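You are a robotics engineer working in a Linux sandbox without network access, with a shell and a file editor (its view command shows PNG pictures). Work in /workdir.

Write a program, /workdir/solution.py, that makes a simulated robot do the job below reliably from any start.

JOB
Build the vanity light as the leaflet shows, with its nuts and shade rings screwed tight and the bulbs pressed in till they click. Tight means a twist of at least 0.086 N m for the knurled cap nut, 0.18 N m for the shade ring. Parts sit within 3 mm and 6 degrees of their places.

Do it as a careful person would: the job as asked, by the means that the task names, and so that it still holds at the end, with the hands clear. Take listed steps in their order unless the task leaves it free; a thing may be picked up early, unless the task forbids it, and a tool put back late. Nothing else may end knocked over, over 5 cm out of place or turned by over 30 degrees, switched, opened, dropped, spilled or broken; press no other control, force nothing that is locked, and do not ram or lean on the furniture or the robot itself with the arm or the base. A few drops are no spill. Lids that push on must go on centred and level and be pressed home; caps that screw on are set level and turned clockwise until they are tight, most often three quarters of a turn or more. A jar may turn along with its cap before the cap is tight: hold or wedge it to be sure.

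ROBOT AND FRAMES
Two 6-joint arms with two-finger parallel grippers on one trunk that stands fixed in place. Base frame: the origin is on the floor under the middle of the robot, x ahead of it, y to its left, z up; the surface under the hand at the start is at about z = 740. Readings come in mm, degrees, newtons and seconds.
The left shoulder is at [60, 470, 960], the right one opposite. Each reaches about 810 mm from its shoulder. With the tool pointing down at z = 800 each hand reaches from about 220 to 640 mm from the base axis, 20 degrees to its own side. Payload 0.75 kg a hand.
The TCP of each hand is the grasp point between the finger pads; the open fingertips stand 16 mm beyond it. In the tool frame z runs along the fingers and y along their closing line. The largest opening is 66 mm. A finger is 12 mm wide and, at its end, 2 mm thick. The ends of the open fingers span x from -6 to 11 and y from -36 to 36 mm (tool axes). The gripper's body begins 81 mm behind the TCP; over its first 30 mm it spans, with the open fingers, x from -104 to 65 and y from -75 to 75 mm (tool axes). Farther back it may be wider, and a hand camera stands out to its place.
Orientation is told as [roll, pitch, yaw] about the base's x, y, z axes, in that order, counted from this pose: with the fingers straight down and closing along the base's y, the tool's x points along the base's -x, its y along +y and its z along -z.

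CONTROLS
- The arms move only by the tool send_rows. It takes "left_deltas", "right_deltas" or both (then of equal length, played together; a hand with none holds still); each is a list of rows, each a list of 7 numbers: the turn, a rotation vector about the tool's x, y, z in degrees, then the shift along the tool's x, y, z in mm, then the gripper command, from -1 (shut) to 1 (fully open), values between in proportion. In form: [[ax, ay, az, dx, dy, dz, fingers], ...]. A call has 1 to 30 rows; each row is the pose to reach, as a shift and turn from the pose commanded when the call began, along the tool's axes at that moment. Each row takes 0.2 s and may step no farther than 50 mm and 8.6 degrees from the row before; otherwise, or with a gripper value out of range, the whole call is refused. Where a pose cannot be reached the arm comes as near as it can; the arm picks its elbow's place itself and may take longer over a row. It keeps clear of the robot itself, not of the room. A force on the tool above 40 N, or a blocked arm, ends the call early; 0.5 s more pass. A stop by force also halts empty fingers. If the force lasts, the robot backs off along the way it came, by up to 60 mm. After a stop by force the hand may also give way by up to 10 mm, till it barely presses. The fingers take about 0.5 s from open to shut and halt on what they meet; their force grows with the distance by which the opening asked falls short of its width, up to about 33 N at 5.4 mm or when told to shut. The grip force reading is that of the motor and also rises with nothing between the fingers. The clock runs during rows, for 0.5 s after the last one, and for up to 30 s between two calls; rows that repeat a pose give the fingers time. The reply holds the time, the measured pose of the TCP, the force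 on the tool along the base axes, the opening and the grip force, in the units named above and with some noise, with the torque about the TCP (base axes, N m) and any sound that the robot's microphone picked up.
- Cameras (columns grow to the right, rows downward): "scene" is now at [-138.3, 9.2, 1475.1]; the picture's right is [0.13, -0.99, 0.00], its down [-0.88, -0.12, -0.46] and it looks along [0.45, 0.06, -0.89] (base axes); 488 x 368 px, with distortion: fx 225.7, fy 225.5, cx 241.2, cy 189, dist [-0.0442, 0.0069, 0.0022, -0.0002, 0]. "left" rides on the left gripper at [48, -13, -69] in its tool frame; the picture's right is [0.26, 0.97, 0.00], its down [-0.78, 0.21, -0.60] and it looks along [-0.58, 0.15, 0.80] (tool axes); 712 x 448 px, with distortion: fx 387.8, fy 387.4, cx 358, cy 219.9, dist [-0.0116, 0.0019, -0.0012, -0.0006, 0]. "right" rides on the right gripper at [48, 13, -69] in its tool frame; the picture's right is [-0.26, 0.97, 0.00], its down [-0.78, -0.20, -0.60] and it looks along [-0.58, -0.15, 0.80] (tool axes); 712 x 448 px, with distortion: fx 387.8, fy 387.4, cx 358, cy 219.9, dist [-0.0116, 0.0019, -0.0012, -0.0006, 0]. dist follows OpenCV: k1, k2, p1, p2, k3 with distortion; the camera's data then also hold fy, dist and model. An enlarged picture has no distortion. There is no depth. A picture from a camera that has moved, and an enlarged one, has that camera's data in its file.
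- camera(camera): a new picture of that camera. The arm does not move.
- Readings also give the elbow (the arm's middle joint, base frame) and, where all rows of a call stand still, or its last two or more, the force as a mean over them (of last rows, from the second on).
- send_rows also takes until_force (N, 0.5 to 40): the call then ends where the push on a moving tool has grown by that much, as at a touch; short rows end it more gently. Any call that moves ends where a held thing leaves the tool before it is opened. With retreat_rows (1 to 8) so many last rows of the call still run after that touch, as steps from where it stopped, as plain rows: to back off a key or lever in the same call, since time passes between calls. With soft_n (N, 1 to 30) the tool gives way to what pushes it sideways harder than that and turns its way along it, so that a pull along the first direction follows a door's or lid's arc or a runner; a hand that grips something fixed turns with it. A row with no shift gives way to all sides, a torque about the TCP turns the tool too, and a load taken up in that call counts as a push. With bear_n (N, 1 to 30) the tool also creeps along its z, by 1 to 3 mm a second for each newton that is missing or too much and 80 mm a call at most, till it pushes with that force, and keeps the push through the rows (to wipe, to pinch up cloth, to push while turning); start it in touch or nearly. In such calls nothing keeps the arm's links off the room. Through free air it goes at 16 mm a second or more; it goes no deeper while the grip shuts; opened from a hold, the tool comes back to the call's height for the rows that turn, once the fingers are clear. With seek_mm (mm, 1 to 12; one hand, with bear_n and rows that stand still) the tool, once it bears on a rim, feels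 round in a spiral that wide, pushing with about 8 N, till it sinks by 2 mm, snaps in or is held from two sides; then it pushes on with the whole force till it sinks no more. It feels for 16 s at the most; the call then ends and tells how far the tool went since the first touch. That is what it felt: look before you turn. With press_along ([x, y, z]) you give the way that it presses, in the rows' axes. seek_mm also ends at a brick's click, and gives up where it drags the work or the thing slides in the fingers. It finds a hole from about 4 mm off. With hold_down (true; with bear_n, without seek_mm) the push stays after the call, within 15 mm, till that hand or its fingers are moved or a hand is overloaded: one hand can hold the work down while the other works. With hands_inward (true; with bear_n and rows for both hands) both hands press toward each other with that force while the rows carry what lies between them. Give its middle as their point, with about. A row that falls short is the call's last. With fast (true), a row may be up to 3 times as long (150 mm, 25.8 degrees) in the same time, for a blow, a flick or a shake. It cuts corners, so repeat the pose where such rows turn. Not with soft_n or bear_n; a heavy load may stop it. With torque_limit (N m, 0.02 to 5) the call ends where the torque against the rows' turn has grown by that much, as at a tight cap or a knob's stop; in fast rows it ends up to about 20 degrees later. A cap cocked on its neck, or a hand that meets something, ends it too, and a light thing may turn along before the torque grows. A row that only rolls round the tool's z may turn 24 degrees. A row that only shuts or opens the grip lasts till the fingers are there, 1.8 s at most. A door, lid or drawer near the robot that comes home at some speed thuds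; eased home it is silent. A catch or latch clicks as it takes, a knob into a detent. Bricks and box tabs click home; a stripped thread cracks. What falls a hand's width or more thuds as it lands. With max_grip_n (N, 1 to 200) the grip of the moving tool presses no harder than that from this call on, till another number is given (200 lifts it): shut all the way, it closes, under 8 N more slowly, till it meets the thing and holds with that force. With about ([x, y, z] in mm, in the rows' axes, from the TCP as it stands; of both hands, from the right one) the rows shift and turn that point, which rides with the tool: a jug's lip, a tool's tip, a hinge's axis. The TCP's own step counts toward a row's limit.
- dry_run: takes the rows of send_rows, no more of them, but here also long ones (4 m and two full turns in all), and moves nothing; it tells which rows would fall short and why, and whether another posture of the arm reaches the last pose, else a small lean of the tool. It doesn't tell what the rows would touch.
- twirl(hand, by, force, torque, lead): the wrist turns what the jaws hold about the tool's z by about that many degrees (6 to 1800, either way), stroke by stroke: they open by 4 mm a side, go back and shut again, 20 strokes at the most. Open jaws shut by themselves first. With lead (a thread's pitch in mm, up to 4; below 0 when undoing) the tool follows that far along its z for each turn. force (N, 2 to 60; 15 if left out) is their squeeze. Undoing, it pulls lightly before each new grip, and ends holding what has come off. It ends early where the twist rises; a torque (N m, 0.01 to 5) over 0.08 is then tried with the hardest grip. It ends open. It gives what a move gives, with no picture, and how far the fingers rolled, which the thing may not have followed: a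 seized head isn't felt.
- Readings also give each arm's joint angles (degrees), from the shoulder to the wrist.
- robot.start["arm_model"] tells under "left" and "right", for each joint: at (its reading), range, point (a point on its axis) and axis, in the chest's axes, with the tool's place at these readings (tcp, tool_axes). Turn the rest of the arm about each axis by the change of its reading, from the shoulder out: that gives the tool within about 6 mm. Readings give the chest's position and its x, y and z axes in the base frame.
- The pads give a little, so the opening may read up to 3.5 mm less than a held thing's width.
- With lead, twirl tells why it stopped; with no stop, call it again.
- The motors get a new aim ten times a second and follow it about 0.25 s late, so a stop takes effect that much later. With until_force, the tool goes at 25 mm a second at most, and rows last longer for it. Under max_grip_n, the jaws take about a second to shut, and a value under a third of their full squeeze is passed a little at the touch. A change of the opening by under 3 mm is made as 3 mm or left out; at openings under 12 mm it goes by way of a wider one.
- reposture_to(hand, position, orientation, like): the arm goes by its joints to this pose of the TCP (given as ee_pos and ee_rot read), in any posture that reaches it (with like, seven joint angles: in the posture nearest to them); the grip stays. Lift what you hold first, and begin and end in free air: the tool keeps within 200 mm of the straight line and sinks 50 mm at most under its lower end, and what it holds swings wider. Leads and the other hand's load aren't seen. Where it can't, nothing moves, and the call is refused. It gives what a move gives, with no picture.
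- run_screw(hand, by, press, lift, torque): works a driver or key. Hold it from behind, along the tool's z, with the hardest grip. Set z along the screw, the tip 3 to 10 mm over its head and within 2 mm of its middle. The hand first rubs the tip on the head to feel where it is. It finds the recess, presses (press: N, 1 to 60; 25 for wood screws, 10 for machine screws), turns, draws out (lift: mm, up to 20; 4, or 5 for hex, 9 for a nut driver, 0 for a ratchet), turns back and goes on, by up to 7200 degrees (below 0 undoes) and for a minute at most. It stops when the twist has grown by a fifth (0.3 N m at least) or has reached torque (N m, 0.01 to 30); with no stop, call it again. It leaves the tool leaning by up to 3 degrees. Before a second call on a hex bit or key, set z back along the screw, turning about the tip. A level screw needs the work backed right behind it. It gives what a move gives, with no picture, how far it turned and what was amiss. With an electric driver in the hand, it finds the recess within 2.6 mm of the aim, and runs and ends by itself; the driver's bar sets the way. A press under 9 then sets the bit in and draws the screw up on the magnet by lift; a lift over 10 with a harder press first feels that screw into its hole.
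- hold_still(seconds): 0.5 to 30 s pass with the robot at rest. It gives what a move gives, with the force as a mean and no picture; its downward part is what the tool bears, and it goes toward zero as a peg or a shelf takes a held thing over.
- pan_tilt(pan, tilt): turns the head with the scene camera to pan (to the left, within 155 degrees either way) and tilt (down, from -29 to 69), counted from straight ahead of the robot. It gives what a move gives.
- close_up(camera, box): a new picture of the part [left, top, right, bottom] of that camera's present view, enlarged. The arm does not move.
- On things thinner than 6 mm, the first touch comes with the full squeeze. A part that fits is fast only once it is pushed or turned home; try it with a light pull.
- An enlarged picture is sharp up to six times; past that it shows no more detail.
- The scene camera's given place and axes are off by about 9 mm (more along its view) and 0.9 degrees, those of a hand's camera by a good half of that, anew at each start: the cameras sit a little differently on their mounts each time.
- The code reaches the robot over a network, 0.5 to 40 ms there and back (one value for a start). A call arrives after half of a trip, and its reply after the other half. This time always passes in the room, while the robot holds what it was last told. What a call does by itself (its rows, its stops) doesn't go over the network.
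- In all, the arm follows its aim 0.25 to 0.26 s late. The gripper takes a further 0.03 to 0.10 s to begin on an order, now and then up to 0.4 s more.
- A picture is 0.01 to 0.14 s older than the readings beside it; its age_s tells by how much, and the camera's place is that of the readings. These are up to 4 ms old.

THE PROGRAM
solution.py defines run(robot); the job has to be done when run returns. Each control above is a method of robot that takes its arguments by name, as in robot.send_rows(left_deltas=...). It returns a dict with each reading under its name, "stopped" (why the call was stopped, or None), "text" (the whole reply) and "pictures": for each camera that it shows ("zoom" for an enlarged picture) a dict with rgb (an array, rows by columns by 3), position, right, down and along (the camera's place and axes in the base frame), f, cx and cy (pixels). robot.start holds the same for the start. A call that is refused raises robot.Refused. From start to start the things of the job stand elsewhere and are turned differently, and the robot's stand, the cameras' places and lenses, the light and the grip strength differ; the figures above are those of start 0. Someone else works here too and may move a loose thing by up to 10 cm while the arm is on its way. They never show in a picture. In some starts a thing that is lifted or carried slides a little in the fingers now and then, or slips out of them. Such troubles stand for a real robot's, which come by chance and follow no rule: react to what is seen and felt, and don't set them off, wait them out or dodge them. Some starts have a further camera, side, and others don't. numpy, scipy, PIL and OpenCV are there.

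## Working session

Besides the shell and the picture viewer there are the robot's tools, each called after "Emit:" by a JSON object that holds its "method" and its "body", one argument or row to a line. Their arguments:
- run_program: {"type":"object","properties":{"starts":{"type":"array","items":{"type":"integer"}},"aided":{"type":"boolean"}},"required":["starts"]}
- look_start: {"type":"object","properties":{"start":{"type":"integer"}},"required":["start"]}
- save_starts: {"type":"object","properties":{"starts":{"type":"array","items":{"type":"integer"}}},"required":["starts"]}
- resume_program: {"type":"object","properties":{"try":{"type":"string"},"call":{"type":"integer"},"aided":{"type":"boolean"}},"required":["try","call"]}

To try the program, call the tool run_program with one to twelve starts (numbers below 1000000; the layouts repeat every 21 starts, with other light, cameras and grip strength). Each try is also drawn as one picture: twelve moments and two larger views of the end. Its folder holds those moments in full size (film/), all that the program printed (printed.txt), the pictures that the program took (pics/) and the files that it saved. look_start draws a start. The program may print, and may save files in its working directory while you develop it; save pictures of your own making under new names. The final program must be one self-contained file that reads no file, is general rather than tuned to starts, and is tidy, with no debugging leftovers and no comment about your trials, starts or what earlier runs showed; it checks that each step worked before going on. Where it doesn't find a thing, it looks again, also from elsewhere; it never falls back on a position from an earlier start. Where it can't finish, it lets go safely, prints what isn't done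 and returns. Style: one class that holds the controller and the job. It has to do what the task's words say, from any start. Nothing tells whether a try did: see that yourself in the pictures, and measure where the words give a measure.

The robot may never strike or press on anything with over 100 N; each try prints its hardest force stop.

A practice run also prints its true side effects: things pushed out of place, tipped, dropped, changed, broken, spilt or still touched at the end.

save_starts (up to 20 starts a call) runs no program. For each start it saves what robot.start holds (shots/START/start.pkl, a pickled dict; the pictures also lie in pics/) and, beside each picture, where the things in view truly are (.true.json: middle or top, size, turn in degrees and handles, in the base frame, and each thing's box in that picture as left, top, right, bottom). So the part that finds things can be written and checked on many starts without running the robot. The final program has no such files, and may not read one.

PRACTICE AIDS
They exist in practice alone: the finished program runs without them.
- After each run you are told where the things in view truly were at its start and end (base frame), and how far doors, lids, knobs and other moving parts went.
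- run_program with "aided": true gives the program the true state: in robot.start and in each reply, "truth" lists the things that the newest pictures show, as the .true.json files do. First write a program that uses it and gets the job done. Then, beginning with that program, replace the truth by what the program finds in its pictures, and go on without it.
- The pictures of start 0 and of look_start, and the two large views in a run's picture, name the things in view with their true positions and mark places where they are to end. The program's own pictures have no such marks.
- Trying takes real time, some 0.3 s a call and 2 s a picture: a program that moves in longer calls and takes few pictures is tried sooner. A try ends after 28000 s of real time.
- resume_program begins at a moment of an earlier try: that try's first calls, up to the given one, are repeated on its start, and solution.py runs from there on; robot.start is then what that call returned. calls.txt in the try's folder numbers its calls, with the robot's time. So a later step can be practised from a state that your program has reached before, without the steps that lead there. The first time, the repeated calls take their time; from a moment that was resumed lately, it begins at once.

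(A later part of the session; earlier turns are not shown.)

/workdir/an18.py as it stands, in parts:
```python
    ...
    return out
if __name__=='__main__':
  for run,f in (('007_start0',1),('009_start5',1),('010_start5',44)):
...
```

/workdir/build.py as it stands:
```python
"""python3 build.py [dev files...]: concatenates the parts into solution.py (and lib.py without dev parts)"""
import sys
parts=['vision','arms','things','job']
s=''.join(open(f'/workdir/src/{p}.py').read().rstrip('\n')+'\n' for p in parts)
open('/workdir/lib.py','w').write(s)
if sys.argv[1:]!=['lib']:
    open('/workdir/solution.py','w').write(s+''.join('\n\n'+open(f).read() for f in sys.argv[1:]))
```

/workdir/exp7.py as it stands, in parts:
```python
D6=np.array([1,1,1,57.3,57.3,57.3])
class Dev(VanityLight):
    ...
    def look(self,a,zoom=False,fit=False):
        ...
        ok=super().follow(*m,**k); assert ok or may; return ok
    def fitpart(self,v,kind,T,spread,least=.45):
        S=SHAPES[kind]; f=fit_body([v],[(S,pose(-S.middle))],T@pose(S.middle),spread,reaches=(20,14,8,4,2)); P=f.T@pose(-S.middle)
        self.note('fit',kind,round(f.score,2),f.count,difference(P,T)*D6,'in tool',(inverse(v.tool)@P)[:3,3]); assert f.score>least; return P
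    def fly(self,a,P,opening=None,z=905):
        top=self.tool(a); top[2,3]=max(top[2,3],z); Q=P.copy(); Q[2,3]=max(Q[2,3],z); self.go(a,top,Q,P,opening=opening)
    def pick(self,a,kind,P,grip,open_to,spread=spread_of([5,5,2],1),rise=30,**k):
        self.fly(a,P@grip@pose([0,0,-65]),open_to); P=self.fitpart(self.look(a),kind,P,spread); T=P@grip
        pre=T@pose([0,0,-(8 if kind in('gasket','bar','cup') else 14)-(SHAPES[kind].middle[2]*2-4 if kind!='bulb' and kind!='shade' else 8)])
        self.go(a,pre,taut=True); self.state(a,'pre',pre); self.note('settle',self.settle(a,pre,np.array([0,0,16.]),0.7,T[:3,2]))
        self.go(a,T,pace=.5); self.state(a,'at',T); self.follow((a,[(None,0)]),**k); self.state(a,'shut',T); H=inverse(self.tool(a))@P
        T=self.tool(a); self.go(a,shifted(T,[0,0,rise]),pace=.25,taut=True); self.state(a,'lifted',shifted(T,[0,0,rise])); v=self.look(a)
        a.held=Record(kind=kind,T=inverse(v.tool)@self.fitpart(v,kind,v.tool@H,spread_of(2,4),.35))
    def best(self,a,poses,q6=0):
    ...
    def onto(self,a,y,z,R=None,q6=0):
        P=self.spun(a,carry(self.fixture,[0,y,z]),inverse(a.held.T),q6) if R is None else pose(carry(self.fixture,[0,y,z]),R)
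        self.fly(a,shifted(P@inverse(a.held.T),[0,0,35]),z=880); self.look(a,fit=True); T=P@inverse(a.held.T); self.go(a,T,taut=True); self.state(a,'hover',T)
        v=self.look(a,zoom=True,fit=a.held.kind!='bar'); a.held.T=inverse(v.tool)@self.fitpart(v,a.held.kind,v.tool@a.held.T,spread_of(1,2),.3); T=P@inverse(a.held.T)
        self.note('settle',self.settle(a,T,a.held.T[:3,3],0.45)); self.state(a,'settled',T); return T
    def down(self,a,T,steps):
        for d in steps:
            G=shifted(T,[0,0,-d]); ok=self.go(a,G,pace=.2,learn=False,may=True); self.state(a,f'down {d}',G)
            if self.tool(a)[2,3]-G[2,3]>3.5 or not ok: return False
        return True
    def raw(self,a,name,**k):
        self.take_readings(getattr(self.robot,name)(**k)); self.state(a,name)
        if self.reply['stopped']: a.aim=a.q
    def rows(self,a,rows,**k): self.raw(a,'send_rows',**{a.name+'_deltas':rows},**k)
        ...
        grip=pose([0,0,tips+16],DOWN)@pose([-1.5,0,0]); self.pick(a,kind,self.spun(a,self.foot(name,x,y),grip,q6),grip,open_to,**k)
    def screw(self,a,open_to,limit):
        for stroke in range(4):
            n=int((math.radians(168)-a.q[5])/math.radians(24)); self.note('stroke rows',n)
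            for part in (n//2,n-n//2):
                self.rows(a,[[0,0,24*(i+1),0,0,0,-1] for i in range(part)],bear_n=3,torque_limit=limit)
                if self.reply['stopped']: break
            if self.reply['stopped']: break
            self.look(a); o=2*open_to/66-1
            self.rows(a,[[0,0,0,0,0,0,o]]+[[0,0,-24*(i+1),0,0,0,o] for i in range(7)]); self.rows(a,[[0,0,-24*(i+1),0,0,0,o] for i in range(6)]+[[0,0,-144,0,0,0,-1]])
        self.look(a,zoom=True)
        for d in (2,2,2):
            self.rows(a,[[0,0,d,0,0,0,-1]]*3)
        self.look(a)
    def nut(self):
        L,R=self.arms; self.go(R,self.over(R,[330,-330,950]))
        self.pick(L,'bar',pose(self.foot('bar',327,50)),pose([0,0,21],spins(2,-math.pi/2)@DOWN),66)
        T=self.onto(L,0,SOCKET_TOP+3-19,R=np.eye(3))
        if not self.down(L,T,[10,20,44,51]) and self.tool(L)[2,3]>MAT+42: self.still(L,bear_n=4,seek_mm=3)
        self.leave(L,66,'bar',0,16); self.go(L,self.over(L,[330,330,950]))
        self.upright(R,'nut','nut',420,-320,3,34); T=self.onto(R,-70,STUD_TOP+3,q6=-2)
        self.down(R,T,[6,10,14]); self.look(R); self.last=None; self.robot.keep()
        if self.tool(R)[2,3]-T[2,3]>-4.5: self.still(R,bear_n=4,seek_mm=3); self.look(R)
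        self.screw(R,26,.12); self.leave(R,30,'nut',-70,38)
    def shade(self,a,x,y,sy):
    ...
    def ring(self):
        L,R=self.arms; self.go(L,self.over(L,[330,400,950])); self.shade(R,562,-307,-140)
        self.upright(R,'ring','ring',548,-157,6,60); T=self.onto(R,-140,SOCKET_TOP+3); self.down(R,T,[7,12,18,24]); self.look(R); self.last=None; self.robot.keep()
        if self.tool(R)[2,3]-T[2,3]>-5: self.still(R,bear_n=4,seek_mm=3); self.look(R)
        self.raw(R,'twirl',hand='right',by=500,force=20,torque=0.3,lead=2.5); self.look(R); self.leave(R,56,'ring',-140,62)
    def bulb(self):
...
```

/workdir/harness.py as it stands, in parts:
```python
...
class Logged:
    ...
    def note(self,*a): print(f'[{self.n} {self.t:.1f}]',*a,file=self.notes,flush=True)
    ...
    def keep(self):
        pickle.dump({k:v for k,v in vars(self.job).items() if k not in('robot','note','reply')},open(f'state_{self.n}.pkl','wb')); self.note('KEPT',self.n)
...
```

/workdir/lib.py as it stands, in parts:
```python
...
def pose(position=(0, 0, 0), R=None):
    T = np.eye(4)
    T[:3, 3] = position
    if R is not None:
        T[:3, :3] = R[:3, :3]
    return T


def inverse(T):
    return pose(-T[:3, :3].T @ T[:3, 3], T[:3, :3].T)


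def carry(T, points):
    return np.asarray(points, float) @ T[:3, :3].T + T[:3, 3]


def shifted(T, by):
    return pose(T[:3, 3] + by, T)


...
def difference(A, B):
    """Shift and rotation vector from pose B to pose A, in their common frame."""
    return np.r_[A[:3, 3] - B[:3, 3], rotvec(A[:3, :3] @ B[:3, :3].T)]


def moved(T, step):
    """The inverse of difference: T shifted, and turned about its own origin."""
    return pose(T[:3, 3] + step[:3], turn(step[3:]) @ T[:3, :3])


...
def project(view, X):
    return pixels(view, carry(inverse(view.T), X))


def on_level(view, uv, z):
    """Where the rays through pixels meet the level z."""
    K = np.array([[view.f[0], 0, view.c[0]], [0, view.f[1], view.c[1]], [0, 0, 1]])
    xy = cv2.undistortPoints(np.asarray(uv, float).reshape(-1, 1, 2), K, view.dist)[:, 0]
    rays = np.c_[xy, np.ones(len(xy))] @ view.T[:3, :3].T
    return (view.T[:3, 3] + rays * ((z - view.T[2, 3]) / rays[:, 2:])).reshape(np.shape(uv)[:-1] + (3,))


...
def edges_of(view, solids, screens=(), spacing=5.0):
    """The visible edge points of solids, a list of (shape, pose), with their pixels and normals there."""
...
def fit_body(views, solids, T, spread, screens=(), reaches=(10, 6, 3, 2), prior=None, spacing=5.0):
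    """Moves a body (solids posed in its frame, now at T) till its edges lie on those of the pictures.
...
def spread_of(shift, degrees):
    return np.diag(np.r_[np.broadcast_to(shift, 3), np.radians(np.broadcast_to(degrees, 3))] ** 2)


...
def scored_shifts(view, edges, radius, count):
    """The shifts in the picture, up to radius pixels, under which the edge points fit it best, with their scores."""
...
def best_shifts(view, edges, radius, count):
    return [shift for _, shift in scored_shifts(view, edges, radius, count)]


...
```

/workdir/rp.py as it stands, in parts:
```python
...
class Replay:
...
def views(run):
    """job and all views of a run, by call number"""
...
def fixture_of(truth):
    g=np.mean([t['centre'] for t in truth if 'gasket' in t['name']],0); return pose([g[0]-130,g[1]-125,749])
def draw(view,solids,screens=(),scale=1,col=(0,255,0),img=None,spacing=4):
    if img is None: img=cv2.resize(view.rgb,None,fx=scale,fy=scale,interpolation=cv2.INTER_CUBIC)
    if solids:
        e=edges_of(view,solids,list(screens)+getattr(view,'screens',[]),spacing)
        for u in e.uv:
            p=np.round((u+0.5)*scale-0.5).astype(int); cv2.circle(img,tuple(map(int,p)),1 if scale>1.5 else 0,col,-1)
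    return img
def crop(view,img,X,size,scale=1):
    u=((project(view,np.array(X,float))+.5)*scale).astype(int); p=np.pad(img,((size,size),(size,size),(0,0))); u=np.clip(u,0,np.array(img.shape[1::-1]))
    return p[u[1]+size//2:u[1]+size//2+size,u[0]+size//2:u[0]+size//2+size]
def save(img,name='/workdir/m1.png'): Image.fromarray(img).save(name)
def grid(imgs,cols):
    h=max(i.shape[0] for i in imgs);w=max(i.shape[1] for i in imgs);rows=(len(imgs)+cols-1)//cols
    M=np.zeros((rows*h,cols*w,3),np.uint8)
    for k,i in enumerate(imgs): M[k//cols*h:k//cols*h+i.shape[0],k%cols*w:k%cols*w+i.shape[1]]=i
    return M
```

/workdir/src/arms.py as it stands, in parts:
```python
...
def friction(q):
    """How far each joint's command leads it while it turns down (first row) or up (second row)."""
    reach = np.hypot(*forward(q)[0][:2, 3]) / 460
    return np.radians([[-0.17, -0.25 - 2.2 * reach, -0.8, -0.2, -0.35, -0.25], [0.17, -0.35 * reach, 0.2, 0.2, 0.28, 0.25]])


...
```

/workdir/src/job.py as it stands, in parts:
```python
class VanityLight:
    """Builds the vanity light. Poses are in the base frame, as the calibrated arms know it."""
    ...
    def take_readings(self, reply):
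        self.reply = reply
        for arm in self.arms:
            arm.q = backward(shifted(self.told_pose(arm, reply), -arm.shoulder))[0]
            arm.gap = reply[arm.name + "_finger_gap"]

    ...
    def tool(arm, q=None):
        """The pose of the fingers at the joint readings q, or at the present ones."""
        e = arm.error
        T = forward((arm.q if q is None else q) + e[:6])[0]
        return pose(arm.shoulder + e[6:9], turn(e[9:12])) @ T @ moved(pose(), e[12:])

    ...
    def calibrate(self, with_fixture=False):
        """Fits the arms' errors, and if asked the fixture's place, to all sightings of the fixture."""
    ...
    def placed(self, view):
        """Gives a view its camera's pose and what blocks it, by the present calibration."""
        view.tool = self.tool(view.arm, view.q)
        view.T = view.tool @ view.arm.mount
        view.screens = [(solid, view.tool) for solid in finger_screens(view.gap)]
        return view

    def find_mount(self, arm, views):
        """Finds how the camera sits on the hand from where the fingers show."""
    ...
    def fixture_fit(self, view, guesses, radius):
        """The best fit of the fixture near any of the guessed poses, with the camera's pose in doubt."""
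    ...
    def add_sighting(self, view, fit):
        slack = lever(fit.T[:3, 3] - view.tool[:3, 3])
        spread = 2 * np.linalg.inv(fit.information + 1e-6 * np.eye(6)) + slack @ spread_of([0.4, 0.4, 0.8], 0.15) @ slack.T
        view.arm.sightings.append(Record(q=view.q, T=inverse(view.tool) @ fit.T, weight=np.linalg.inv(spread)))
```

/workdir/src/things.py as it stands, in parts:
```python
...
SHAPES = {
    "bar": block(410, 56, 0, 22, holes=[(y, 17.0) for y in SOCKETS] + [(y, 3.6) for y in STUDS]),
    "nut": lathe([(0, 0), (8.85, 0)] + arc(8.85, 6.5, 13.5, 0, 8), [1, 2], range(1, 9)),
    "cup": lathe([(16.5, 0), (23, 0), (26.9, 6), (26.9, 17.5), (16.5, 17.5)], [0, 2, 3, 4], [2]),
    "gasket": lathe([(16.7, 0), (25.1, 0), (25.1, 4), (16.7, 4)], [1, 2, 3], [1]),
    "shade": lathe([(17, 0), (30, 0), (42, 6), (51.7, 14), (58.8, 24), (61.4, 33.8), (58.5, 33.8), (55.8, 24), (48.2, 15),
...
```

```bash
cd /workdir && cat > an22.py <<'EOF'
from rp import *
def calib(run):
    job,V,truth=views(run); job.fixture=fixture_of(truth)
    for a in job.arms:
        base=[v for v in V.values() if v.arm is a and not v.zoom and v.gap>65][:3]
        job.find_mount(a,base)
        for v in base:
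            job.placed(v); f=job.fixture_fit(v,[moved(job.fixture,[0,0,0,0,0,y]) for y in (-.05,0,.05)],60)
            if f and f.score>.5 and f.count>100: job.add_sighting(v,f); job.calibrate()
    for v in V.values(): job.placed(v)
    return job,V,truth
if __name__=='__main__':
    ims=[]
    for run,n,kind,P in (('012_start5',38,'nut',[420,-320,749]),('012_start47',13,'gasket',[573,255,757])):
        job,V,truth=calib(run); v=V[n]; S=SHAPES[kind]; T=pose(P)
        e=edges_of(v,[(S,T)],v.screens)
        ims.append(crop(v,draw(v,[(S,T)],scale=3),P,450,3))
        best=None
        for sc,sh in scored_shifts(v,e,50,3):
            m=carry(T,S.middle); T2=shifted(T,on_level(v,project(v,m)+sh,m[2])-m)
            f=fit_body([v],[(S,pose(-S.middle))],T2@pose(S.middle),spread_of([5,5,3],1),reaches=(8,4,2))
            print(kind,sc,sh,f.score,f.count,f.T[:3,3]-m)
            if best is None or f.score>best.score: best=f
        ims.append(crop(v,draw(v,[(S,best.T@pose(-S.middle))],scale=3,spacing=8),P,450,3))
        ims.append(crop(v,draw(v,[],scale=3),P,450,3))
    save(grid(ims,3))
EOF
rm -f m1.png; python3 an22.py
```

```text
nut 0.68588364 [-10. -12.] 0.6192975448813481 64 [-5.54 -3.85  0.71]
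nut 0.6053834 [-12.  -2.] 0.40132989211765596 65 [-2.61 -4.06  2.06]
nut 0.58521754 [-12. -22.] 0.6227947211166782 64 [-5.56 -3.84  0.8 ]
gasket 0.8586947 [22. -2.] 0.7817676063113627 168 [ 0.02  7.92 -0.04]
gasket 0.5084495 [24.  8.] 0.7828794622231052 168 [ 0.02  7.91 -0.01]
gasket 0.49454865 [32. -2.] 0.7823991690870943 168 [ 0.02  7.91 -0.01]
```

View /workdir/m1.png

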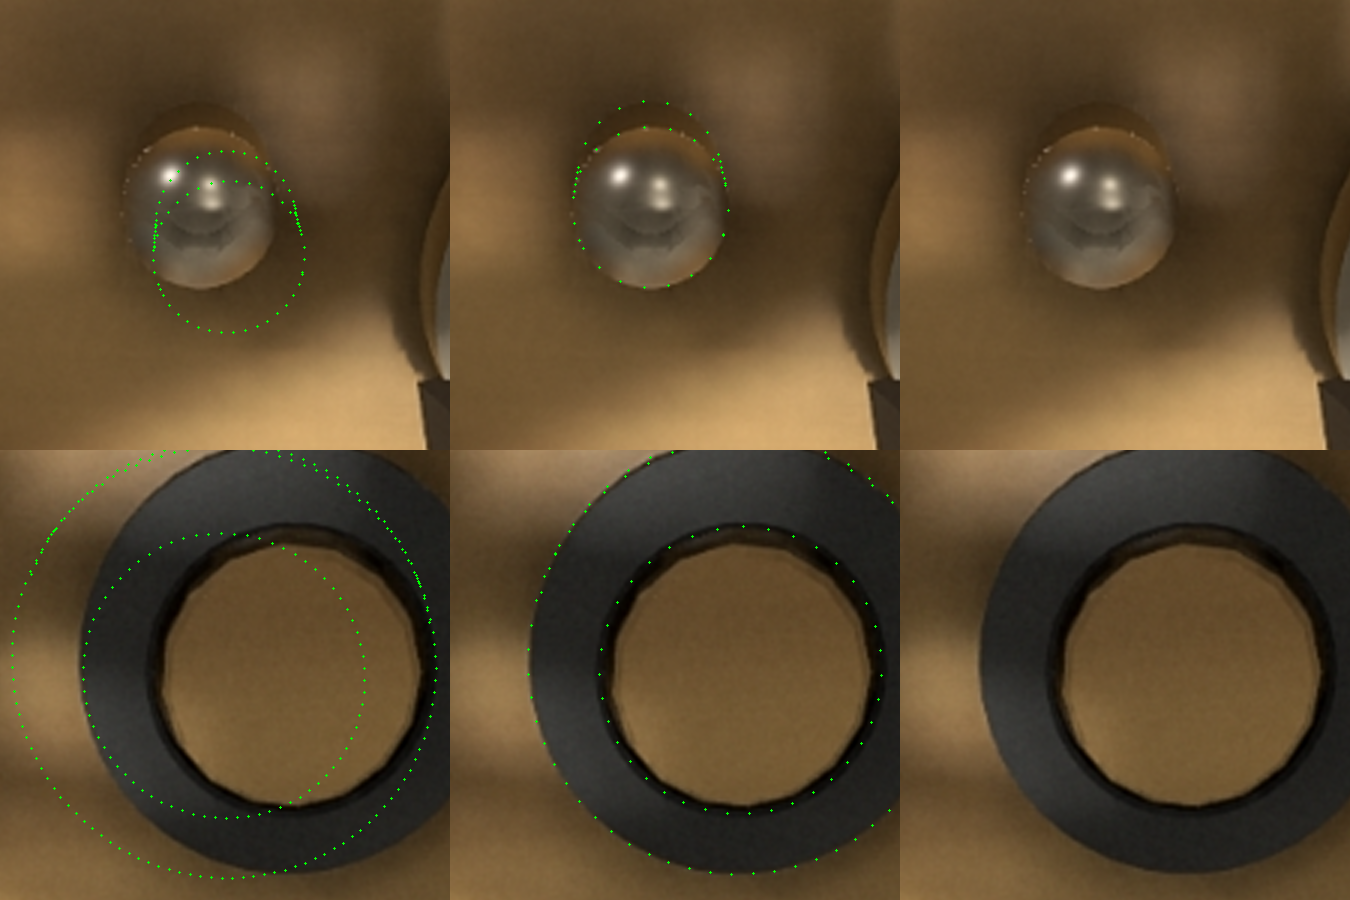

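```bash
cd /workdir && python3 - <<'EOF'
s=open('exp7.py').read()
a=s.index("    def fitpart("); b=s.index("    def fly(")
s=s[:a]+'''    def fitpart(self,v,kind,T,spread,least=.45,radius=50):
        S=SHAPES[kind]; m=carry(T,S.middle); e=edges_of(v,[(S,T)],v.screens)
        f=max((fit_body([v],[(S,pose(-S.middle))],shifted(T,on_level(v,project(v,m)+sh,m[2])-m)@pose(S.middle),spread,reaches=(12,8,4,2)) for sh in [np.zeros(2)]+(best_shifts(v,e,radius,3) if radius else [])),key=lambda f:f.score); P=f.T@pose(-S.middle)
        self.note('fit',kind,round(f.score,2),f.count,difference(P,T)*D6,'in tool',(inverse(v.tool)@P)[:3,3]); assert f.score>least; return P
'''+s[b:]
s=s.replace("spread_of(2,4),.35)","spread_of(2,4),.3,0)").replace("spread_of(1,2),.3)","spread_of(1,2),.25,0)")
a=s.index("    def screw("); b=s.index("    def nut(")
s=s[:a]+'''    def tz(self,a): self.note('      torque about tool z %.3f'%(self.tool(a)[:3,2]@self.reply[a.name+'_ft_torque']))
    def screw(self,a,open_to,limit):
        o=2*open_to/66-1; total=0
        for stroke in range(5):
            n=int((math.radians(166)-a.q[5])/math.radians(24)); self.note('stroke rows',n)
            for part in (n//2,n-n//2):
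                q=a.q[5]; self.rows(a,[[0,0,24*(i+1),0,0,0,-1] for i in range(part)],bear_n=3,torque_limit=limit); total+=a.q[5]-q; self.tz(a); self.note('total',np.degrees(total))
                if self.reply['stopped']: break
            self.look(a)
            if self.reply['stopped']: break
            back=(np.degrees(a.q[5])+160)/5
            self.rows(a,[[0,0,0,0,0,0,o]]); self.rows(a,[[0,0,-back*(i+1),0,0,0,o] for i in range(5)],fast=True); self.rows(a,[[0,0,0,0,0,0,-1]])
        self.look(a,zoom=True); self.last=None; self.robot.keep()
        for d in (2,2,2,2):
            self.rows(a,[[0,0,d,0,0,0,-1]]*3); self.tz(a)
        self.look(a)
'''+s[b:]
s=s.replace("self.raw(R,'twirl',hand='right',by=500,force=20,torque=0.3,lead=2.5); self.look(R);","self.screw(R,54,.2);")
s=s.replace("self.down(R,T,[7,12,18,24])","self.down(R,T,[7,13])").replace("self.down(R,T,[6,10,14])","self.down(R,T,[5,8,11])").replace("self.screw(R,26,.12)","self.screw(R,26,.1)")
open('exp8.py','w').write(s)
EOF
python3 build.py exp8.py harness.py && python3 -c "import solution"
```

```text
(no output)
```

Emit:
{"method": "run_program", "body": {
  "starts": [5,26,47],
  "aided": true
}}

```text
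start 5: the program ran to its end; ended at 71 s after 63 calls; force stops 0; side effects: vl cover is still touched; vl nut0 is still touched; picture: runs/013_start5/film.png
truly, at the start (base frame, mm): lamp cover bar middle [327.0, 50.0, 760.0], turned -90.0 degrees; socket cup middle [344.0, -206.0, 758.0], turned -76.0 degrees; shade gasket middle [573.0, 255.0, 759.0], turned 90.0 degrees; frosted dish shade middle [370.0, 375.0, 766.0], turned 90.0 degrees; socket cup middle [356.0, -387.0, 758.0], turned -162.0 degrees; shade gasket middle [573.0, 175.0, 759.0], turned 90.0 degrees; frosted dish shade middle [559.0, 383.0, 766.0], turned 161.0 degrees; socket cup middle [424.0, -265.0, 758.0], turned -113.0 degrees; shade gasket middle [573.0, 95.0, 759.0], turned 90.0 degrees; frosted dish shade middle [562.0, -307.0, 766.0], turned 28.0 degrees; knurled cap nut middle [420.0, -320.0, 759.0], turned 90.0 degrees; knurled cap nut middle [276.0, -386.0, 750.0], turned 142.0 degrees; shade ring middle [548.0, -157.0, 759.0], turned 80.0 degrees; push-in bulb middle [342.0, 574.0, 759.0], turned -162.0 degrees; shade ring middle [611.0, -47.0, 759.0], turned 128.0 degrees; shade ring middle [621.0, -163.0, 759.0], turned -129.0 degrees
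truly, at the end (base frame, mm): lamp cover bar middle [443.0, 50.0, 776.0], turned -90.0 degrees; socket cup middle [344.0, -206.0, 758.0], turned -76.0 degrees; shade gasket middle [573.0, 255.0, 759.0], turned 90.0 degrees; frosted dish shade middle [370.0, 375.0, 766.0], turned 90.0 degrees; socket cup middle [356.0, -387.0, 758.0], turned -162.0 degrees; shade gasket middle [573.0, 175.0, 759.0], turned 90.0 degrees; frosted dish shade middle [559.0, 383.0, 766.0], turned 161.0 degrees; socket cup middle [424.0, -265.0, 758.0], turned -113.0 degrees; shade gasket middle [573.0, 95.0, 759.0], turned 90.0 degrees; frosted dish shade middle [562.0, -307.0, 766.0], turned 28.0 degrees; knurled cap nut middle [460.0, -5.0, 797.0], turned -28.0 degrees; knurled cap nut middle [276.0, -386.0, 750.0], turned 142.0 degrees; shade ring middle [548.0, -157.0, 759.0], turned 80.0 degrees; push-in bulb middle [342.0, 574.0, 759.0], turned -162.0 degrees; shade ring middle [611.0, -47.0, 759.0], turned 128.0 degrees; push-in bulb middle [511.0, 544.0, 763.0], turned 27.0 degrees
31, in call
    try: r=f(**k)
           ~^^^^^
           ~~~~~~~~~~~~^^
Refused: row 1 steps farther than a row can; nothing moved

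start 26: the program ran to its end; ended at 48 s after 61 calls; force stops 0; side effects: none; picture: runs/013_start26/film.png
truly, at the start (base frame, mm): lamp cover bar middle [327.0, 50.0, 760.0], turned -90.0 degrees; socket cup middle [344.0, -206.0, 758.0], turned -76.0 degrees; shade gasket middle [573.0, 255.0, 759.0], turned 90.0 degrees; frosted dish shade middle [370.0, 375.0, 766.0], turned 90.0 degrees; socket cup middle [356.0, -387.0, 758.0], turned -162.0 degrees; shade gasket middle [573.0, 175.0, 759.0], turned 90.0 degrees; frosted dish shade middle [559.0, 383.0, 766.0], turned 161.0 degrees; socket cup middle [424.0, -265.0, 758.0], turned -113.0 degrees; shade gasket middle [573.0, 95.0, 759.0], turned 90.0 degrees; frosted dish shade middle [562.0, -307.0, 766.0], turned 28.0 degrees; knurled cap nut middle [420.0, -320.0, 759.0], turned 90.0 degrees; knurled cap nut middle [276.0, -386.0, 750.0], turned 142.0 degrees; shade ring middle [548.0, -157.0, 759.0], turned 80.0 degrees; push-in bulb middle [342.0, 574.0, 759.0], turned -162.0 degrees; shade ring middle [611.0, -47.0, 759.0], turned 128.0 degrees; push-in bulb middle [511.0, 544.0, 763.0], turned 27.0 degrees
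truly, at the end (base frame, mm): lamp cover bar middle [327.0, 50.0, 760.0], turned -90.0 degrees; socket cup middle [344.0, -206.0, 758.0], turned -76.0 degrees; shade gasket middle [573.0, 255.0, 759.0], turned 90.0 degrees; frosted dish shade middle [370.0, 375.0, 766.0], turned 90.0 degrees; socket cup middle [356.0, -387.0, 758.0], turned -162.0 degrees; shade gasket middle [573.0, 175.0, 759.0], turned 90.0 degrees; frosted dish shade middle [559.0, 383.0, 766.0], turned 161.0 degrees; socket cup middle [424.0, -265.0, 758.0], turned -113.0 degrees; shade gasket middle [573.0, 95.0, 759.0], turned 90.0 degrees; frosted dish shade middle [440.0, -94.0, 800.0], turned 54.0 degrees; knurled cap nut middle [420.0, -320.0, 759.0], turned 90.0 degrees; knurled cap nut middle [276.0, -386.0, 750.0], turned 142.0 degrees; shade ring middle [440.0, -92.0, 829.0], turned -50.0 degrees; push-in bulb middle [342.0, 574.0, 759.0], turned -162.0 degrees; shade ring middle [611.0, -47.0, 759.0], turned 128.0 degrees; push-in bulb middle [511.0, 544.0, 763.0], turned 27.0 degrees
31, in call
    try: r=f(**k)
           ~^^^^^
           ~~~~~~~~~~~~^^
Refused: row 1 steps farther than a row can; nothing moved

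start 47: the program ran to its end; ended at 21 s after 21 calls; force stops 0; side effects: vl gasket0 is still touched; picture: runs/013_start47/film.png
truly, at the start (base frame, mm): lamp cover bar middle [327.0, 50.0, 760.0], turned -90.0 degrees; socket cup middle [344.0, -206.0, 758.0], turned -76.0 degrees; shade gasket middle [573.0, 255.0, 759.0], turned 90.0 degrees; frosted dish shade middle [370.0, 375.0, 766.0], turned 90.0 degrees; socket cup middle [356.0, -387.0, 758.0], turned -162.0 degrees; shade gasket middle [573.0, 175.0, 759.0], turned 90.0 degrees; frosted dish shade middle [559.0, 383.0, 766.0], turned 161.0 degrees; socket cup middle [424.0, -265.0, 758.0], turned -113.0 degrees; shade gasket middle [573.0, 95.0, 759.0], turned 90.0 degrees; frosted dish shade middle [562.0, -307.0, 766.0], turned 28.0 degrees; knurled cap nut middle [420.0, -320.0, 759.0], turned 90.0 degrees; knurled cap nut middle [276.0, -386.0, 750.0], turned 142.0 degrees; shade ring middle [548.0, -157.0, 759.0], turned 80.0 degrees; push-in bulb middle [342.0, 574.0, 759.0], turned -162.0 degrees; shade ring middle [611.0, -47.0, 759.0], turned 128.0 degrees; push-in bulb middle [512.0, 544.0, 763.0], turned 27.0 degrees
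truly, at the end (base frame, mm): lamp cover bar middle [327.0, 50.0, 760.0], turned -90.0 degrees; socket cup middle [344.0, -206.0, 758.0], turned -76.0 degrees; shade gasket middle [571.0, 255.0, 787.0], turned 100.0 degrees; frosted dish shade middle [370.0, 375.0, 766.0], turned 90.0 degrees; socket cup middle [356.0, -387.0, 758.0], turned -162.0 degrees; shade gasket middle [573.0, 175.0, 759.0], turned 90.0 degrees; frosted dish shade middle [559.0, 383.0, 766.0], turned 161.0 degrees; socket cup middle [424.0, -265.0, 758.0], turned -113.0 degrees; shade gasket middle [573.0, 95.0, 759.0], turned 90.0 degrees; frosted dish shade middle [562.0, -307.0, 766.0], turned 28.0 degrees; knurled cap nut middle [420.0, -320.0, 759.0], turned 90.0 degrees; knurled cap nut middle [276.0, -386.0, 750.0], turned 142.0 degrees; shade ring middle [548.0, -157.0, 759.0], turned 80.0 degrees; push-in bulb middle [342.0, 574.0, 759.0], turned -162.0 degrees; shade ring middle [611.0, -47.0, 759.0], turned 128.0 degrees; push-in bulb middle [512.0, 544.0, 763.0], turned 27.0 degrees
ne 729, in fitpart
    self.note('fit',kind,round(f.score,2),f.count,difference(P,T)*D6,'in tool',(inverse(v.tool)@P)[:3,3]); assert f.score>least; return P
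                                                                                                                  ^^^^^^^^^^^^^
AssertionError
```

```bash
cd /workdir; sed -n '5,200p' runs/013_start5/notes.txt | grep -v '^  ' | cut -c1-200; echo; sed -n '/KEPT 37/,$p' runs/013_start26/notes.txt | grep -v '^  '| cut -c1-200; echo; sed -n '4,200p' runs/013_start47/notes.txt | grep -v '^  '| cut -c1-200
```

```text
[13 11.9] fit bar 0.87 468 [ 4.09  4.2   1.4  -1.04  0.01 -0.03] in tool [ 8.16  5.55 83.68]
[14 13.2] pre tcp [-110.85    4.5    47.93] err [ 1.05 -0.56 -0.46 -0.02 -0.02  0.  ] F [0.1, -2.1, 2.7] Tz -0.03 q6 34.9 gap 65.9 grip 0.0
[17 15.3] settle 1.6966396293346184
[18 16.2] at tcp [-112.82    5.43   23.24] err [-0.92  0.84  0.84 -0.18  0.05  0.15] F [2.0, -1.4, 3.7] Tz 0.01 q6 34.8 gap 65.9 grip 0.0
[19 17.7] shut tcp [-112.9     5.59   22.38] err [-1.    1.   -0.02  0.01 -0.15  0.16] F [2.0, -0.3, 8.4] Tz -0.1 q6 34.5 gap 55.4 grip 32.7
[20 19.0] lifted tcp [-114.25    7.25   46.65] err [-1.35  1.66 -5.73  0.34  0.23  0.13] F [-0.2, 0.5, -6.8] Tz 0.03 q6 34.3 gap 55.4 grip 33.6
[21 19.0]    truth lamp cover bar [-120.    2.   35.] in tool [-4.41 -4.73 11.7 ] -90.0 0
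[21 19.0] fit bar 0.88 557 [-1.01  2.01  0.41  0.1   0.38  0.18] in tool [ 1.   -0.06 20.57]
[23 20.6] look 0.93 78 [ 3.26 -0.03  0.43 -0.23  0.07 -0.17]
[23 20.6]    truth lamp cover bar [ -9.  -5. 101.] in tool [-3.83 -0.93 10.02] -90.0 2
[24 21.8] hover tcp [-3.26  0.25 81.96] err [-3.13  1.22 -2.61  0.43  0.51 -0.5 ] F [-8.2, 7.8, 4.3] Tz 0.01 q6 44.2 gap 55.4 grip 33.2
[26 21.8]    truth lamp cover bar [-5. -5. 72.] in tool [-4.4  -0.68  9.79] -90.0 0
[26 21.8] fit bar 0.84 540 [-0.06 -0.23  0.05 -1.19  0.11 -0.05] in tool [ 0.76 -0.12 20.52]
[29 24.0] settle 1.8919462947551964
[29 24.0] settled tcp [-1.82  0.06 81.95] err [-1.72  1.21 -2.55 -0.43 -0.43  0.04] F [-9.8, 8.8, -0.4] Tz -0.05 q6 43.1 gap 55.4 grip 33.1
[30 24.9] down 10 tcp [ 0.3  -1.82 81.95] err [ 0.4  -0.67  7.45 -0.22 -0.34  0.  ] F [-10.8, 11.5, 5.2] Tz -0.02 q6 43.2 gap 55.4 grip 32.9
[31 42.0] STOPPED send_rows stopped in row 3 (left hand): it sank and bears again, or is held from two sides; the commanded pose is now the measured one
[31 42.0]    > send_rows the left tool went since the first touch: [3.5, 6.6, -12.5]
[31 42.0] send_rows tcp [ 3.74  4.78 69.35] err None F [2.2, -3.0, 5.4] Tz -0.04 q6 43.8 gap 55.4 grip 32.7
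[32 43.0] open tcp [ 3.95  4.67 69.26] err None F [5.0, -5.3, 1.1] Tz 0.0 q6 43.8 gap 65.9 grip 0.1
[34 43.8] look 0.74 759 [ 1.46  5.59  1.23 -0.55  0.52 -0.05]
[35 43.8] KEPT 35
[36 45.9] best 2 0.07497257942381176 [ 23.09  28.39 110.66  -0.1   39.42   1.65] 392.1033323970067
[38 47.2]    truth knurled cap nut [ -23. -370.   10.] in tool [ 6.4   0.64 75.81] 90.0 0
[38 47.2] fit nut 0.55 64 [-5.19 -3.69  0.64 -0.11 -0.05 -0.  ] in tool [12.57 -1.12 85.13]
[39 48.4] pre tcp [ -24.39 -368.28   52.19] err [ 2.43  4.81  2.55  0.3  -0.38  0.29] F [2.2, -0.5, 2.1] Tz -0.03 q6 1.7 gap 33.9 grip 0.0
[42 50.6] settle 1.093121899307333
[43 51.5] at tcp [ -25.69 -370.54   19.93] err [ 1.11  2.6   0.29  0.05 -0.05 -0.12] F [1.6, 0.9, 3.1] Tz 0.06 q6 2.0 gap 33.9 grip 0.0
[44 52.4] shut tcp [ -25.69 -370.64   19.11] err [ 1.11  2.49 -0.53  0.12 -0.24 -0.13] F [2.7, 0.9, 8.3] Tz -0.06 q6 2.0 gap 16.8 grip 32.7
[45 53.8] lifted tcp [ -22.01 -369.09   49.3 ] err [3.68 1.55 0.19 0.01 0.   0.01] F [-0.6, -1.4, -5.9] Tz -0.01 q6 2.0 gap 16.8 grip 33.3
[46 53.8]    truth socket cup [ -19. -315.    9.] in tool [-21.58  49.95  40.21] -113.0 0
[46 53.8]    truth knurled cap nut [ -20. -367.   40.] in tool [-3.04  1.43  9.1 ] 90.0 0
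[46 53.8] fit nut 0.49 64 [-0.57  1.94 -1.76  5.01  3.85 -0.04] in tool [ 3.36  0.03 20.22]
[46 53.8] best 14 1.4007654199111577 [ 49.53  53.37  49.91   2.27  69.27 -92.49] 571.8806684740674
[48 56.5] look 0.86 302 [-2.25 -3.61 -1.88 -0.08 -1.03  0.34]
[48 56.5]    truth knurled cap nut [  1. -65.  99.] in tool [2.39 0.74 9.93] -150.0 7
[49 57.9] hover tcp [  1.76 -65.23  81.69] err [ 5.09  4.7   8.97  0.41 -0.76  0.45] F [7.7, 9.7, -0.1] Tz 0.03 q6 -92.9 gap 16.8 grip 33.0
[50 57.9] look 0.87 294 [ 0.11  0.22  0.3  -0.16 -0.36 -0.07]
[51 57.9]    truth knurled cap nut [  4. -67.  71.] in tool [ 2.7 -0.2 10. ] -149.0 7
[51 57.9] fit nut 0.75 58 [-0.19 -0.    0.72  5.37 -1.71  0.05] in tool [ 3.19  0.07 19.5 ]
[54 60.2] settle 2.210414960091042
[54 60.2] settled tcp [ -1.46 -66.1   78.81] err [ 1.09  2.01  6.81 -0.11  0.3   0.12] F [-0.7, -1.5, 0.7] Tz -0.05 q6 -91.2 gap 16.8 grip 32.9
[55 61.2] down 5 tcp [  1.26 -64.42  73.07] err [ 3.81  3.69  6.07  0.61 -0.56 -0.49] F [10.5, 12.5, -1.6] Tz 0.01 q6 -90.5 gap 16.8 grip 32.9
[56 61.2]    truth knurled cap nut [  3. -67.  63.] in tool [2.21 0.09 9.85] -149.0 2
[56 61.2] KEPT 56
[57 66.4] STOPPED send_rows stopped in row 3 (right hand): it sank and bears again, or is held from two sides; the commanded pose is now the measured one
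[57 66.4]    > send_rows the right tool went since the first touch: [2.4, 2.6, -4.8]
[57 66.4] send_rows tcp [  8.35 -56.26  61.52] err None F [-9.3, -12.5, -0.1] Tz -0.02 q6 -90.6 gap 16.8 grip 32.9
[58 66.4]    truth lamp cover bar [ 0. -0. 27.] in tool [-43.3  -35.86  37.11] -90.0 0
[58 66.4]    truth knurled cap nut [ 10. -58.  51.] in tool [ 2.01 -0.2  10.37] -149.0 5
[58 66.4] stroke rows 10
[59 68.0] send_rows tcp [ 12.35 -54.72  58.63] err None F [-2.2, -4.9, 5.0] Tz 0.04 q6 28.8 gap 16.8 grip 33.2
[59 68.0]       torque about tool z -0.038
[59 68.0] total 119.45496241897284
[60 69.6] send_rows tcp [ 15.89 -56.23  57.73] err None F [5.1, 3.8, 9.9] Tz 0.03 q6 148.6 gap 16.8 grip 33.1
[60 69.6]       torque about tool z -0.040
[60 69.6] total 239.22718222466082
[61 69.6]    truth lamp cover bar [ 0. -0. 27.] in tool [ 50.78 -28.77  32.94] -90.0 0
[61 69.6]    truth knurled cap nut [ 17. -55.  48.] in tool [ 1.41 -0.93  9.63] -29.0 5
[62 71.0] send_rows tcp [ 12.31 -54.04  55.48] err None F [-5.5, -7.4, 1.5] Tz 0.03 q6 149.4 gap 25.7 grip 0.0
[62 71.0] REFUSED send_rows row 1 steps farther than a row can; nothing moved
[62 71.0] Traceback (most recent call last):
Refused: row 1 steps farther than a row can; nothing moved

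[62 71.0] real seconds 173


[11 10.7] best 34 0.04055482129649032 [-22.42  55.07  56.21  -3.24  69.    -1.41] 559.6265002113197
[13 13.0]    truth shade gasket [130. 205.  10.] in tool [-0.55  1.62 75.21] 90.0 0
[13 13.0] fit gasket 0.78 176 [-0.1   7.54  0.3  -0.02 -0.38 -0.  ] in tool [ 2.12  8.67 76.91]
[14 14.3] pre tcp [130.42 211.93  27.64] err [-0.74 -0.11 -3.16  0.06  0.2   0.02] F [3.5, -2.0, 1.6] Tz 0.05 q6 -0.8 gap 66.0 grip 0.1
[17 16.5] settle 1.623104187821146
[18 17.4] at tcp [131.38 212.38  20.49] err [ 0.17  0.35 -2.32  0.2   0.04 -0.02] F [3.7, -1.1, 2.4] Tz -0.01 q6 -0.9 gap 66.0 grip 0.0
[19 19.1] shut tcp [130.44 212.99  19.15] err [-0.77  0.96 -3.65  0.04  0.2   0.27] F [-3.9, 0.7, 2.6] Tz -0.02 q6 -1.0 gap 49.5 grip 27.8
[20 21.3] lifted tcp [130.76 213.25  52.39] err [ 0.32  0.27  3.24 -0.09  0.12  0.5 ] F [6.1, -1.5, -3.5] Tz 0.01 q6 -1.3 gap 24.5 grip 26.9
[21 21.3]    truth shade gasket [128. 205.  38.] in tool [-0.12 -8.09 14.17] 100.0 3
[21 21.3] fit gasket 0.14 187 [ 0.9   1.23 -0.15  0.31 -3.61 -0.03] in tool [-0.06  0.84 11.01]
[21 21.3] Traceback (most recent call last):
AssertionError

[21 21.3] real seconds 89
```

```bash
cd /workdir && cat > an23.py <<'EOF'
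from rp import *
run=sys.argv[1]; lo,hi=int(sys.argv[2]),int(sys.argv[3])
R=Replay(run); job=VanityLight(R)
for i,(n,k,r,st) in enumerate(R.log):
    if 'time_s' in r: job.take_readings(r)
    if n=='send_rows' and lo<=i+1<=hi:
        for a in job.arms:
            if a.name+'_deltas' in k:
                s=st[a.name]; d=np.degrees
                pred=(friction(a.q)+s['lead'])[s['way'],range(6)]
                print(i+1,a.name[0],len(k[a.name+'_deltas']),'F' if k.get('fast') else ' ','mv',d(a.q-s['before']).round(2),'way',''.join('+' if w else '-' for w in s['way']),''.join('a' if w else '.' for w in s['asked']),'aim-q',d(s['aim']-a.q).round(2),'surpr',d(s['aim']-a.q-pred).round(2),'told q3',r[a.name+'_joint angles'][2])
EOF
python3 an23.py 013_start5 12 55
```

```text
12 l 7 F mv [ -0.48  44.06 -11.48  -2.74 -32.44  75.61] way -++--+ aaaaaa aim-q [ 0.16 -0.48  0.39 -0.2  -0.18  0.47] surpr [ 0.27 -0.24  0.28  0.    0.25  0.22] told q3 0.0
14 l 3   mv [ 1.27  2.68  3.06 -0.69 -6.34  1.62] way +++--+ aaaaaa aim-q [ 0.11 -0.5   0.48 -0.21 -0.43  0.25] surpr [-0.06 -0.21  0.3  -0.01 -0.06 -0.06] told q3 0.0
15 l 1   mv [ 0.1   0.04  0.59 -0.24 -0.02  0.25] way +++-++ ...aa. aim-q [ 0.   -0.55 -0.11 -0.14  0.54  0.  ] surpr [-0.15 -0.2  -0.37  0.06  0.3  -0.29] told q3 0.0
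16 l 1   mv [ 0.   -0.04 -0.84  0.39  0.79 -0.15] way -+-++- a.aaaa aim-q [-0.21 -0.51 -0.67  0.04  0.   -0.29] surpr [-0.17 -0.16  0.12 -0.16 -0.31 -0.15] told q3 0.0
17 l 1   mv [ 0.04  0.   -0.24 -0.68 -0.1   0.01] way -+---- ...aa. aim-q [-0.26 -0.51 -0.42 -0.11 -0.36 -0.3 ] surpr [-0.17 -0.16  0.33  0.07  0.03 -0.12] told q3 0.0
18 l 2   mv [-0.22  2.29  1.6   0.32 -4.18 -0.17] way -+++-- aaaaaa aim-q [-0.11  0.02 -0.27  0.34 -0.09 -0.15] surpr [-0.02  0.36 -0.53  0.17  0.29  0.03] told q3 0.0
19 l 1   mv [-0.11  0.09  0.01  0.34 -0.06 -0.31] way -+++-- ...... aim-q [-0.   -0.08 -0.28 -0.   -0.03  0.16] surpr [ 0.09  0.18 -0.45 -0.21  0.28  0.33] told q3 0.0
20 l 4   mv [-0.02 -2.76 -0.15  0.02  3.31 -0.19] way ---++- .aaaaa aim-q [ 0.02 -3.09 -1.13  0.2   0.67 -0.02] surpr [ 0.12 -0.48 -0.37  0.    0.43  0.15] told q3 0.0
22 l 5 F mv [  8.84  11.03 -34.57   1.05  24.48   8.83] way ++++-+ aaaaaa aim-q [ 0.22  0.07 -1.88  0.03  0.53  0.27] surpr [ 0.07  0.39 -2.05 -0.18  0.84 -0.02] told q3 0.0
24 l 3   mv [ 0.48  1.95  1.9  -0.52 -4.18  1.07] way +++--+ aaaaaa aim-q [ 0.29 -0.18 -0.52 -0.07 -0.32 -0.11] surpr [ 0.12  0.05 -0.6   0.09 -0.1  -0.4 ] told q3 0.0
27 l 1   mv [-0.19 -0.1   0.24  0.81 -0.78 -0.75] way -+-+-- a.aaaa aim-q [-0.1  -0.07 -1.63  0.34  0.43 -0.33] surpr [-0.01  0.14 -0.78  0.18  0.68 -0.2 ] told q3 0.0
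28 l 1   mv [-0.03  0.05 -0.09  0.14  0.05  0.03] way -+-++- ..aaaa aim-q [-0.07 -0.12 -1.41  0.23  0.76 -0.4 ] surpr [ 0.03  0.09 -0.49  0.03  0.44 -0.22] told q3 0.0
29 l 1   mv [-0.03 -0.07  0.11  0.07  0.16 -0.35] way -+-++- ..aaaa aim-q [-0.04 -0.06 -1.69  0.17  0.76 -0.11] surpr [ 0.06  0.16 -0.68 -0.04  0.36  0.13] told q3 0.0
30 l 2   mv [ 0.01  1.07 -2.08  0.07  1.22  0.05] way ++-+++ aaa.aa aim-q [ 0.25  0.44 -0.93  0.1   0.05  0.26] surpr [ 0.05  0.66  0.17 -0.1  -0.45  0.07] told q3 0.0
31 l 3   mv [ 0.69  1.37 -0.19  0.04  0.05  0.59] way ++-+++ aaa.aa aim-q [-0.44 -0.92 -0.74  0.06  0.   -0.32] surpr [-0.64 -0.71  0.36 -0.14 -0.49 -0.52] told q3 0.0
32 l 1   mv [-0.02 -0.    0.02  0.07 -0.09 -0.03] way ++-+++ ...... aim-q [ 0.02  0.   -0.02 -0.07  0.09  0.03] surpr [-0.18  0.22  1.08 -0.27 -0.41 -0.17] told q3 0.0
36 l 7 F mv [ 21.05 -59.4   77.05  -1.93 -18.91 -40.99] way +-+-+- aaaaaa aim-q [ 0.27 -1.93  0.35 -0.28  0.08 -0.02] surpr [ 0.07 -0.15  0.35 -0.14 -0.41  0.18] told q3 0.0
37 r 4 F mv [ -5.21  25.51 -10.71  -0.18 -15.51   2.55] way -++--+ aaaaaa aim-q [-0.06 -0.51  1.3  -0.28 -0.73  0.12] surpr [ 0.2  -0.27  1.02 -0.16 -0.47 -0.19] told q3 0.0
39 r 3   mv [ 0.52  3.21  3.08 -0.13 -6.49 -0.19] way +++--- aaaaaa aim-q [-0.24 -0.29  1.03 -0.34 -0.56 -0.37] surpr [-0.45  0.01  0.67 -0.19 -0.21 -0.03] told q3 0.0
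40 r 1   mv [-0.15  0.12 -0.01  0.01 -0.01 -0.05] way -++--- a.aaaa aim-q [-0.5  -0.41  1.14 -0.39 -0.6  -0.32] surpr [-0.3  -0.11  0.69 -0.19 -0.2   0.02] told q3 0.0
41 r 1   mv [-0.06 -0.    0.48 -0.64  1.34  1.3 ] way -++-++ ...aaa aim-q [-0.45 -0.41  0.66 -0.57  0.13 -0.17] surpr [-0.17 -0.12  0.12 -0.32 -0.28 -0.43] told q3 0.0
42 r 1   mv [-0.03  0.    0.06 -0.37 -1.15  0.34] way -++--+ ...aa. aim-q [-0.42 -0.42  0.59 -0.13 -0.54 -0.51] surpr [-0.13 -0.12  0.06  0.2  -0.08 -0.69] told q3 0.0
43 r 2   mv [ 0.06  4.28  0.13  0.84 -4.85 -1.24] way -+++-- aaaaaa aim-q [-0.56 -0.48  0.98  0.09 -0.67 -0.71] surpr [-0.28 -0.18  0.44 -0.04 -0.2  -0.37] told q3 0.0
44 r 1   mv [-0.01  0.03  0.19 -0.01 -0.41 -0.  ] way -+++-- ...... aim-q [-0.55 -0.5   0.79  0.1  -0.26 -0.71] surpr [-0.2  -0.16  0.17 -0.02  0.27 -0.29] told q3 0.0
45 r 4   mv [-0.01 -3.7  -1.42  0.02  5.12 -0.04] way ---++- .aa.a. aim-q [-0.54 -2.64  0.02  0.08 -0.13 -0.67] surpr [-0.19 -0.49  0.99 -0.04 -0.48 -0.25] told q3 0.0
47 r 11 F mv [ 26.49  28.01 -64.83   2.33  30.88 -94.07] way ++++-- aaaaaa aim-q [-0.06 -1.25  2.05  0.23 -0.92 -0.61] surpr [-0.18 -0.75  1.42  0.11 -0.4  -0.18] told q3 0.0
49 r 3   mv [ 0.01  0.36  4.77 -0.83 -6.15 -0.81] way +-+--- .aaaaa aim-q [-0.06 -3.82  3.49  0.02 -2.04 -0.15] surpr [-0.14 -0.62  2.78  0.3  -1.43  0.32] told q3 0.0
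52 r 1   mv [  0.75   5.95 -11.04  -2.44  10.33   2.23] way ++--++ aaaaaa aim-q [ 0.2  -1.52  1.76 -0.2  -0.78  0.19] surpr [ 0.13 -0.93  2.65  0.01 -1.04  0.01] told q3 0.0
53 r 1   mv [ 0.04  0.38 -0.74  0.21  0.46 -0.19] way ++++-- a.aaaa aim-q [ 0.13 -1.9   2.52  0.18 -1.24 -0.52] surpr [ 0.06 -1.32  1.73  0.03 -0.55 -0.13] told q3 0.0
54 r 1   mv [ 0.04  0.28 -0.89  0.2   1.51 -0.29] way +++++- a.aaaa aim-q [ 0.09 -2.18  2.66 -0.02 -1.17 -0.23] surpr [ 0.01 -1.6   1.87 -0.17 -1.43  0.16] told q3 0.0
55 r 2   mv [-0.03 -0.01  1.14 -0.22 -2.23  0.62] way +-+--+ .aaaaa aim-q [ 0.11 -3.83  3.09 -0.15 -1.59 -0.28] surpr [ 0.04 -0.55  2.29  0.05 -0.9  -0.46] told q3 0.0
```

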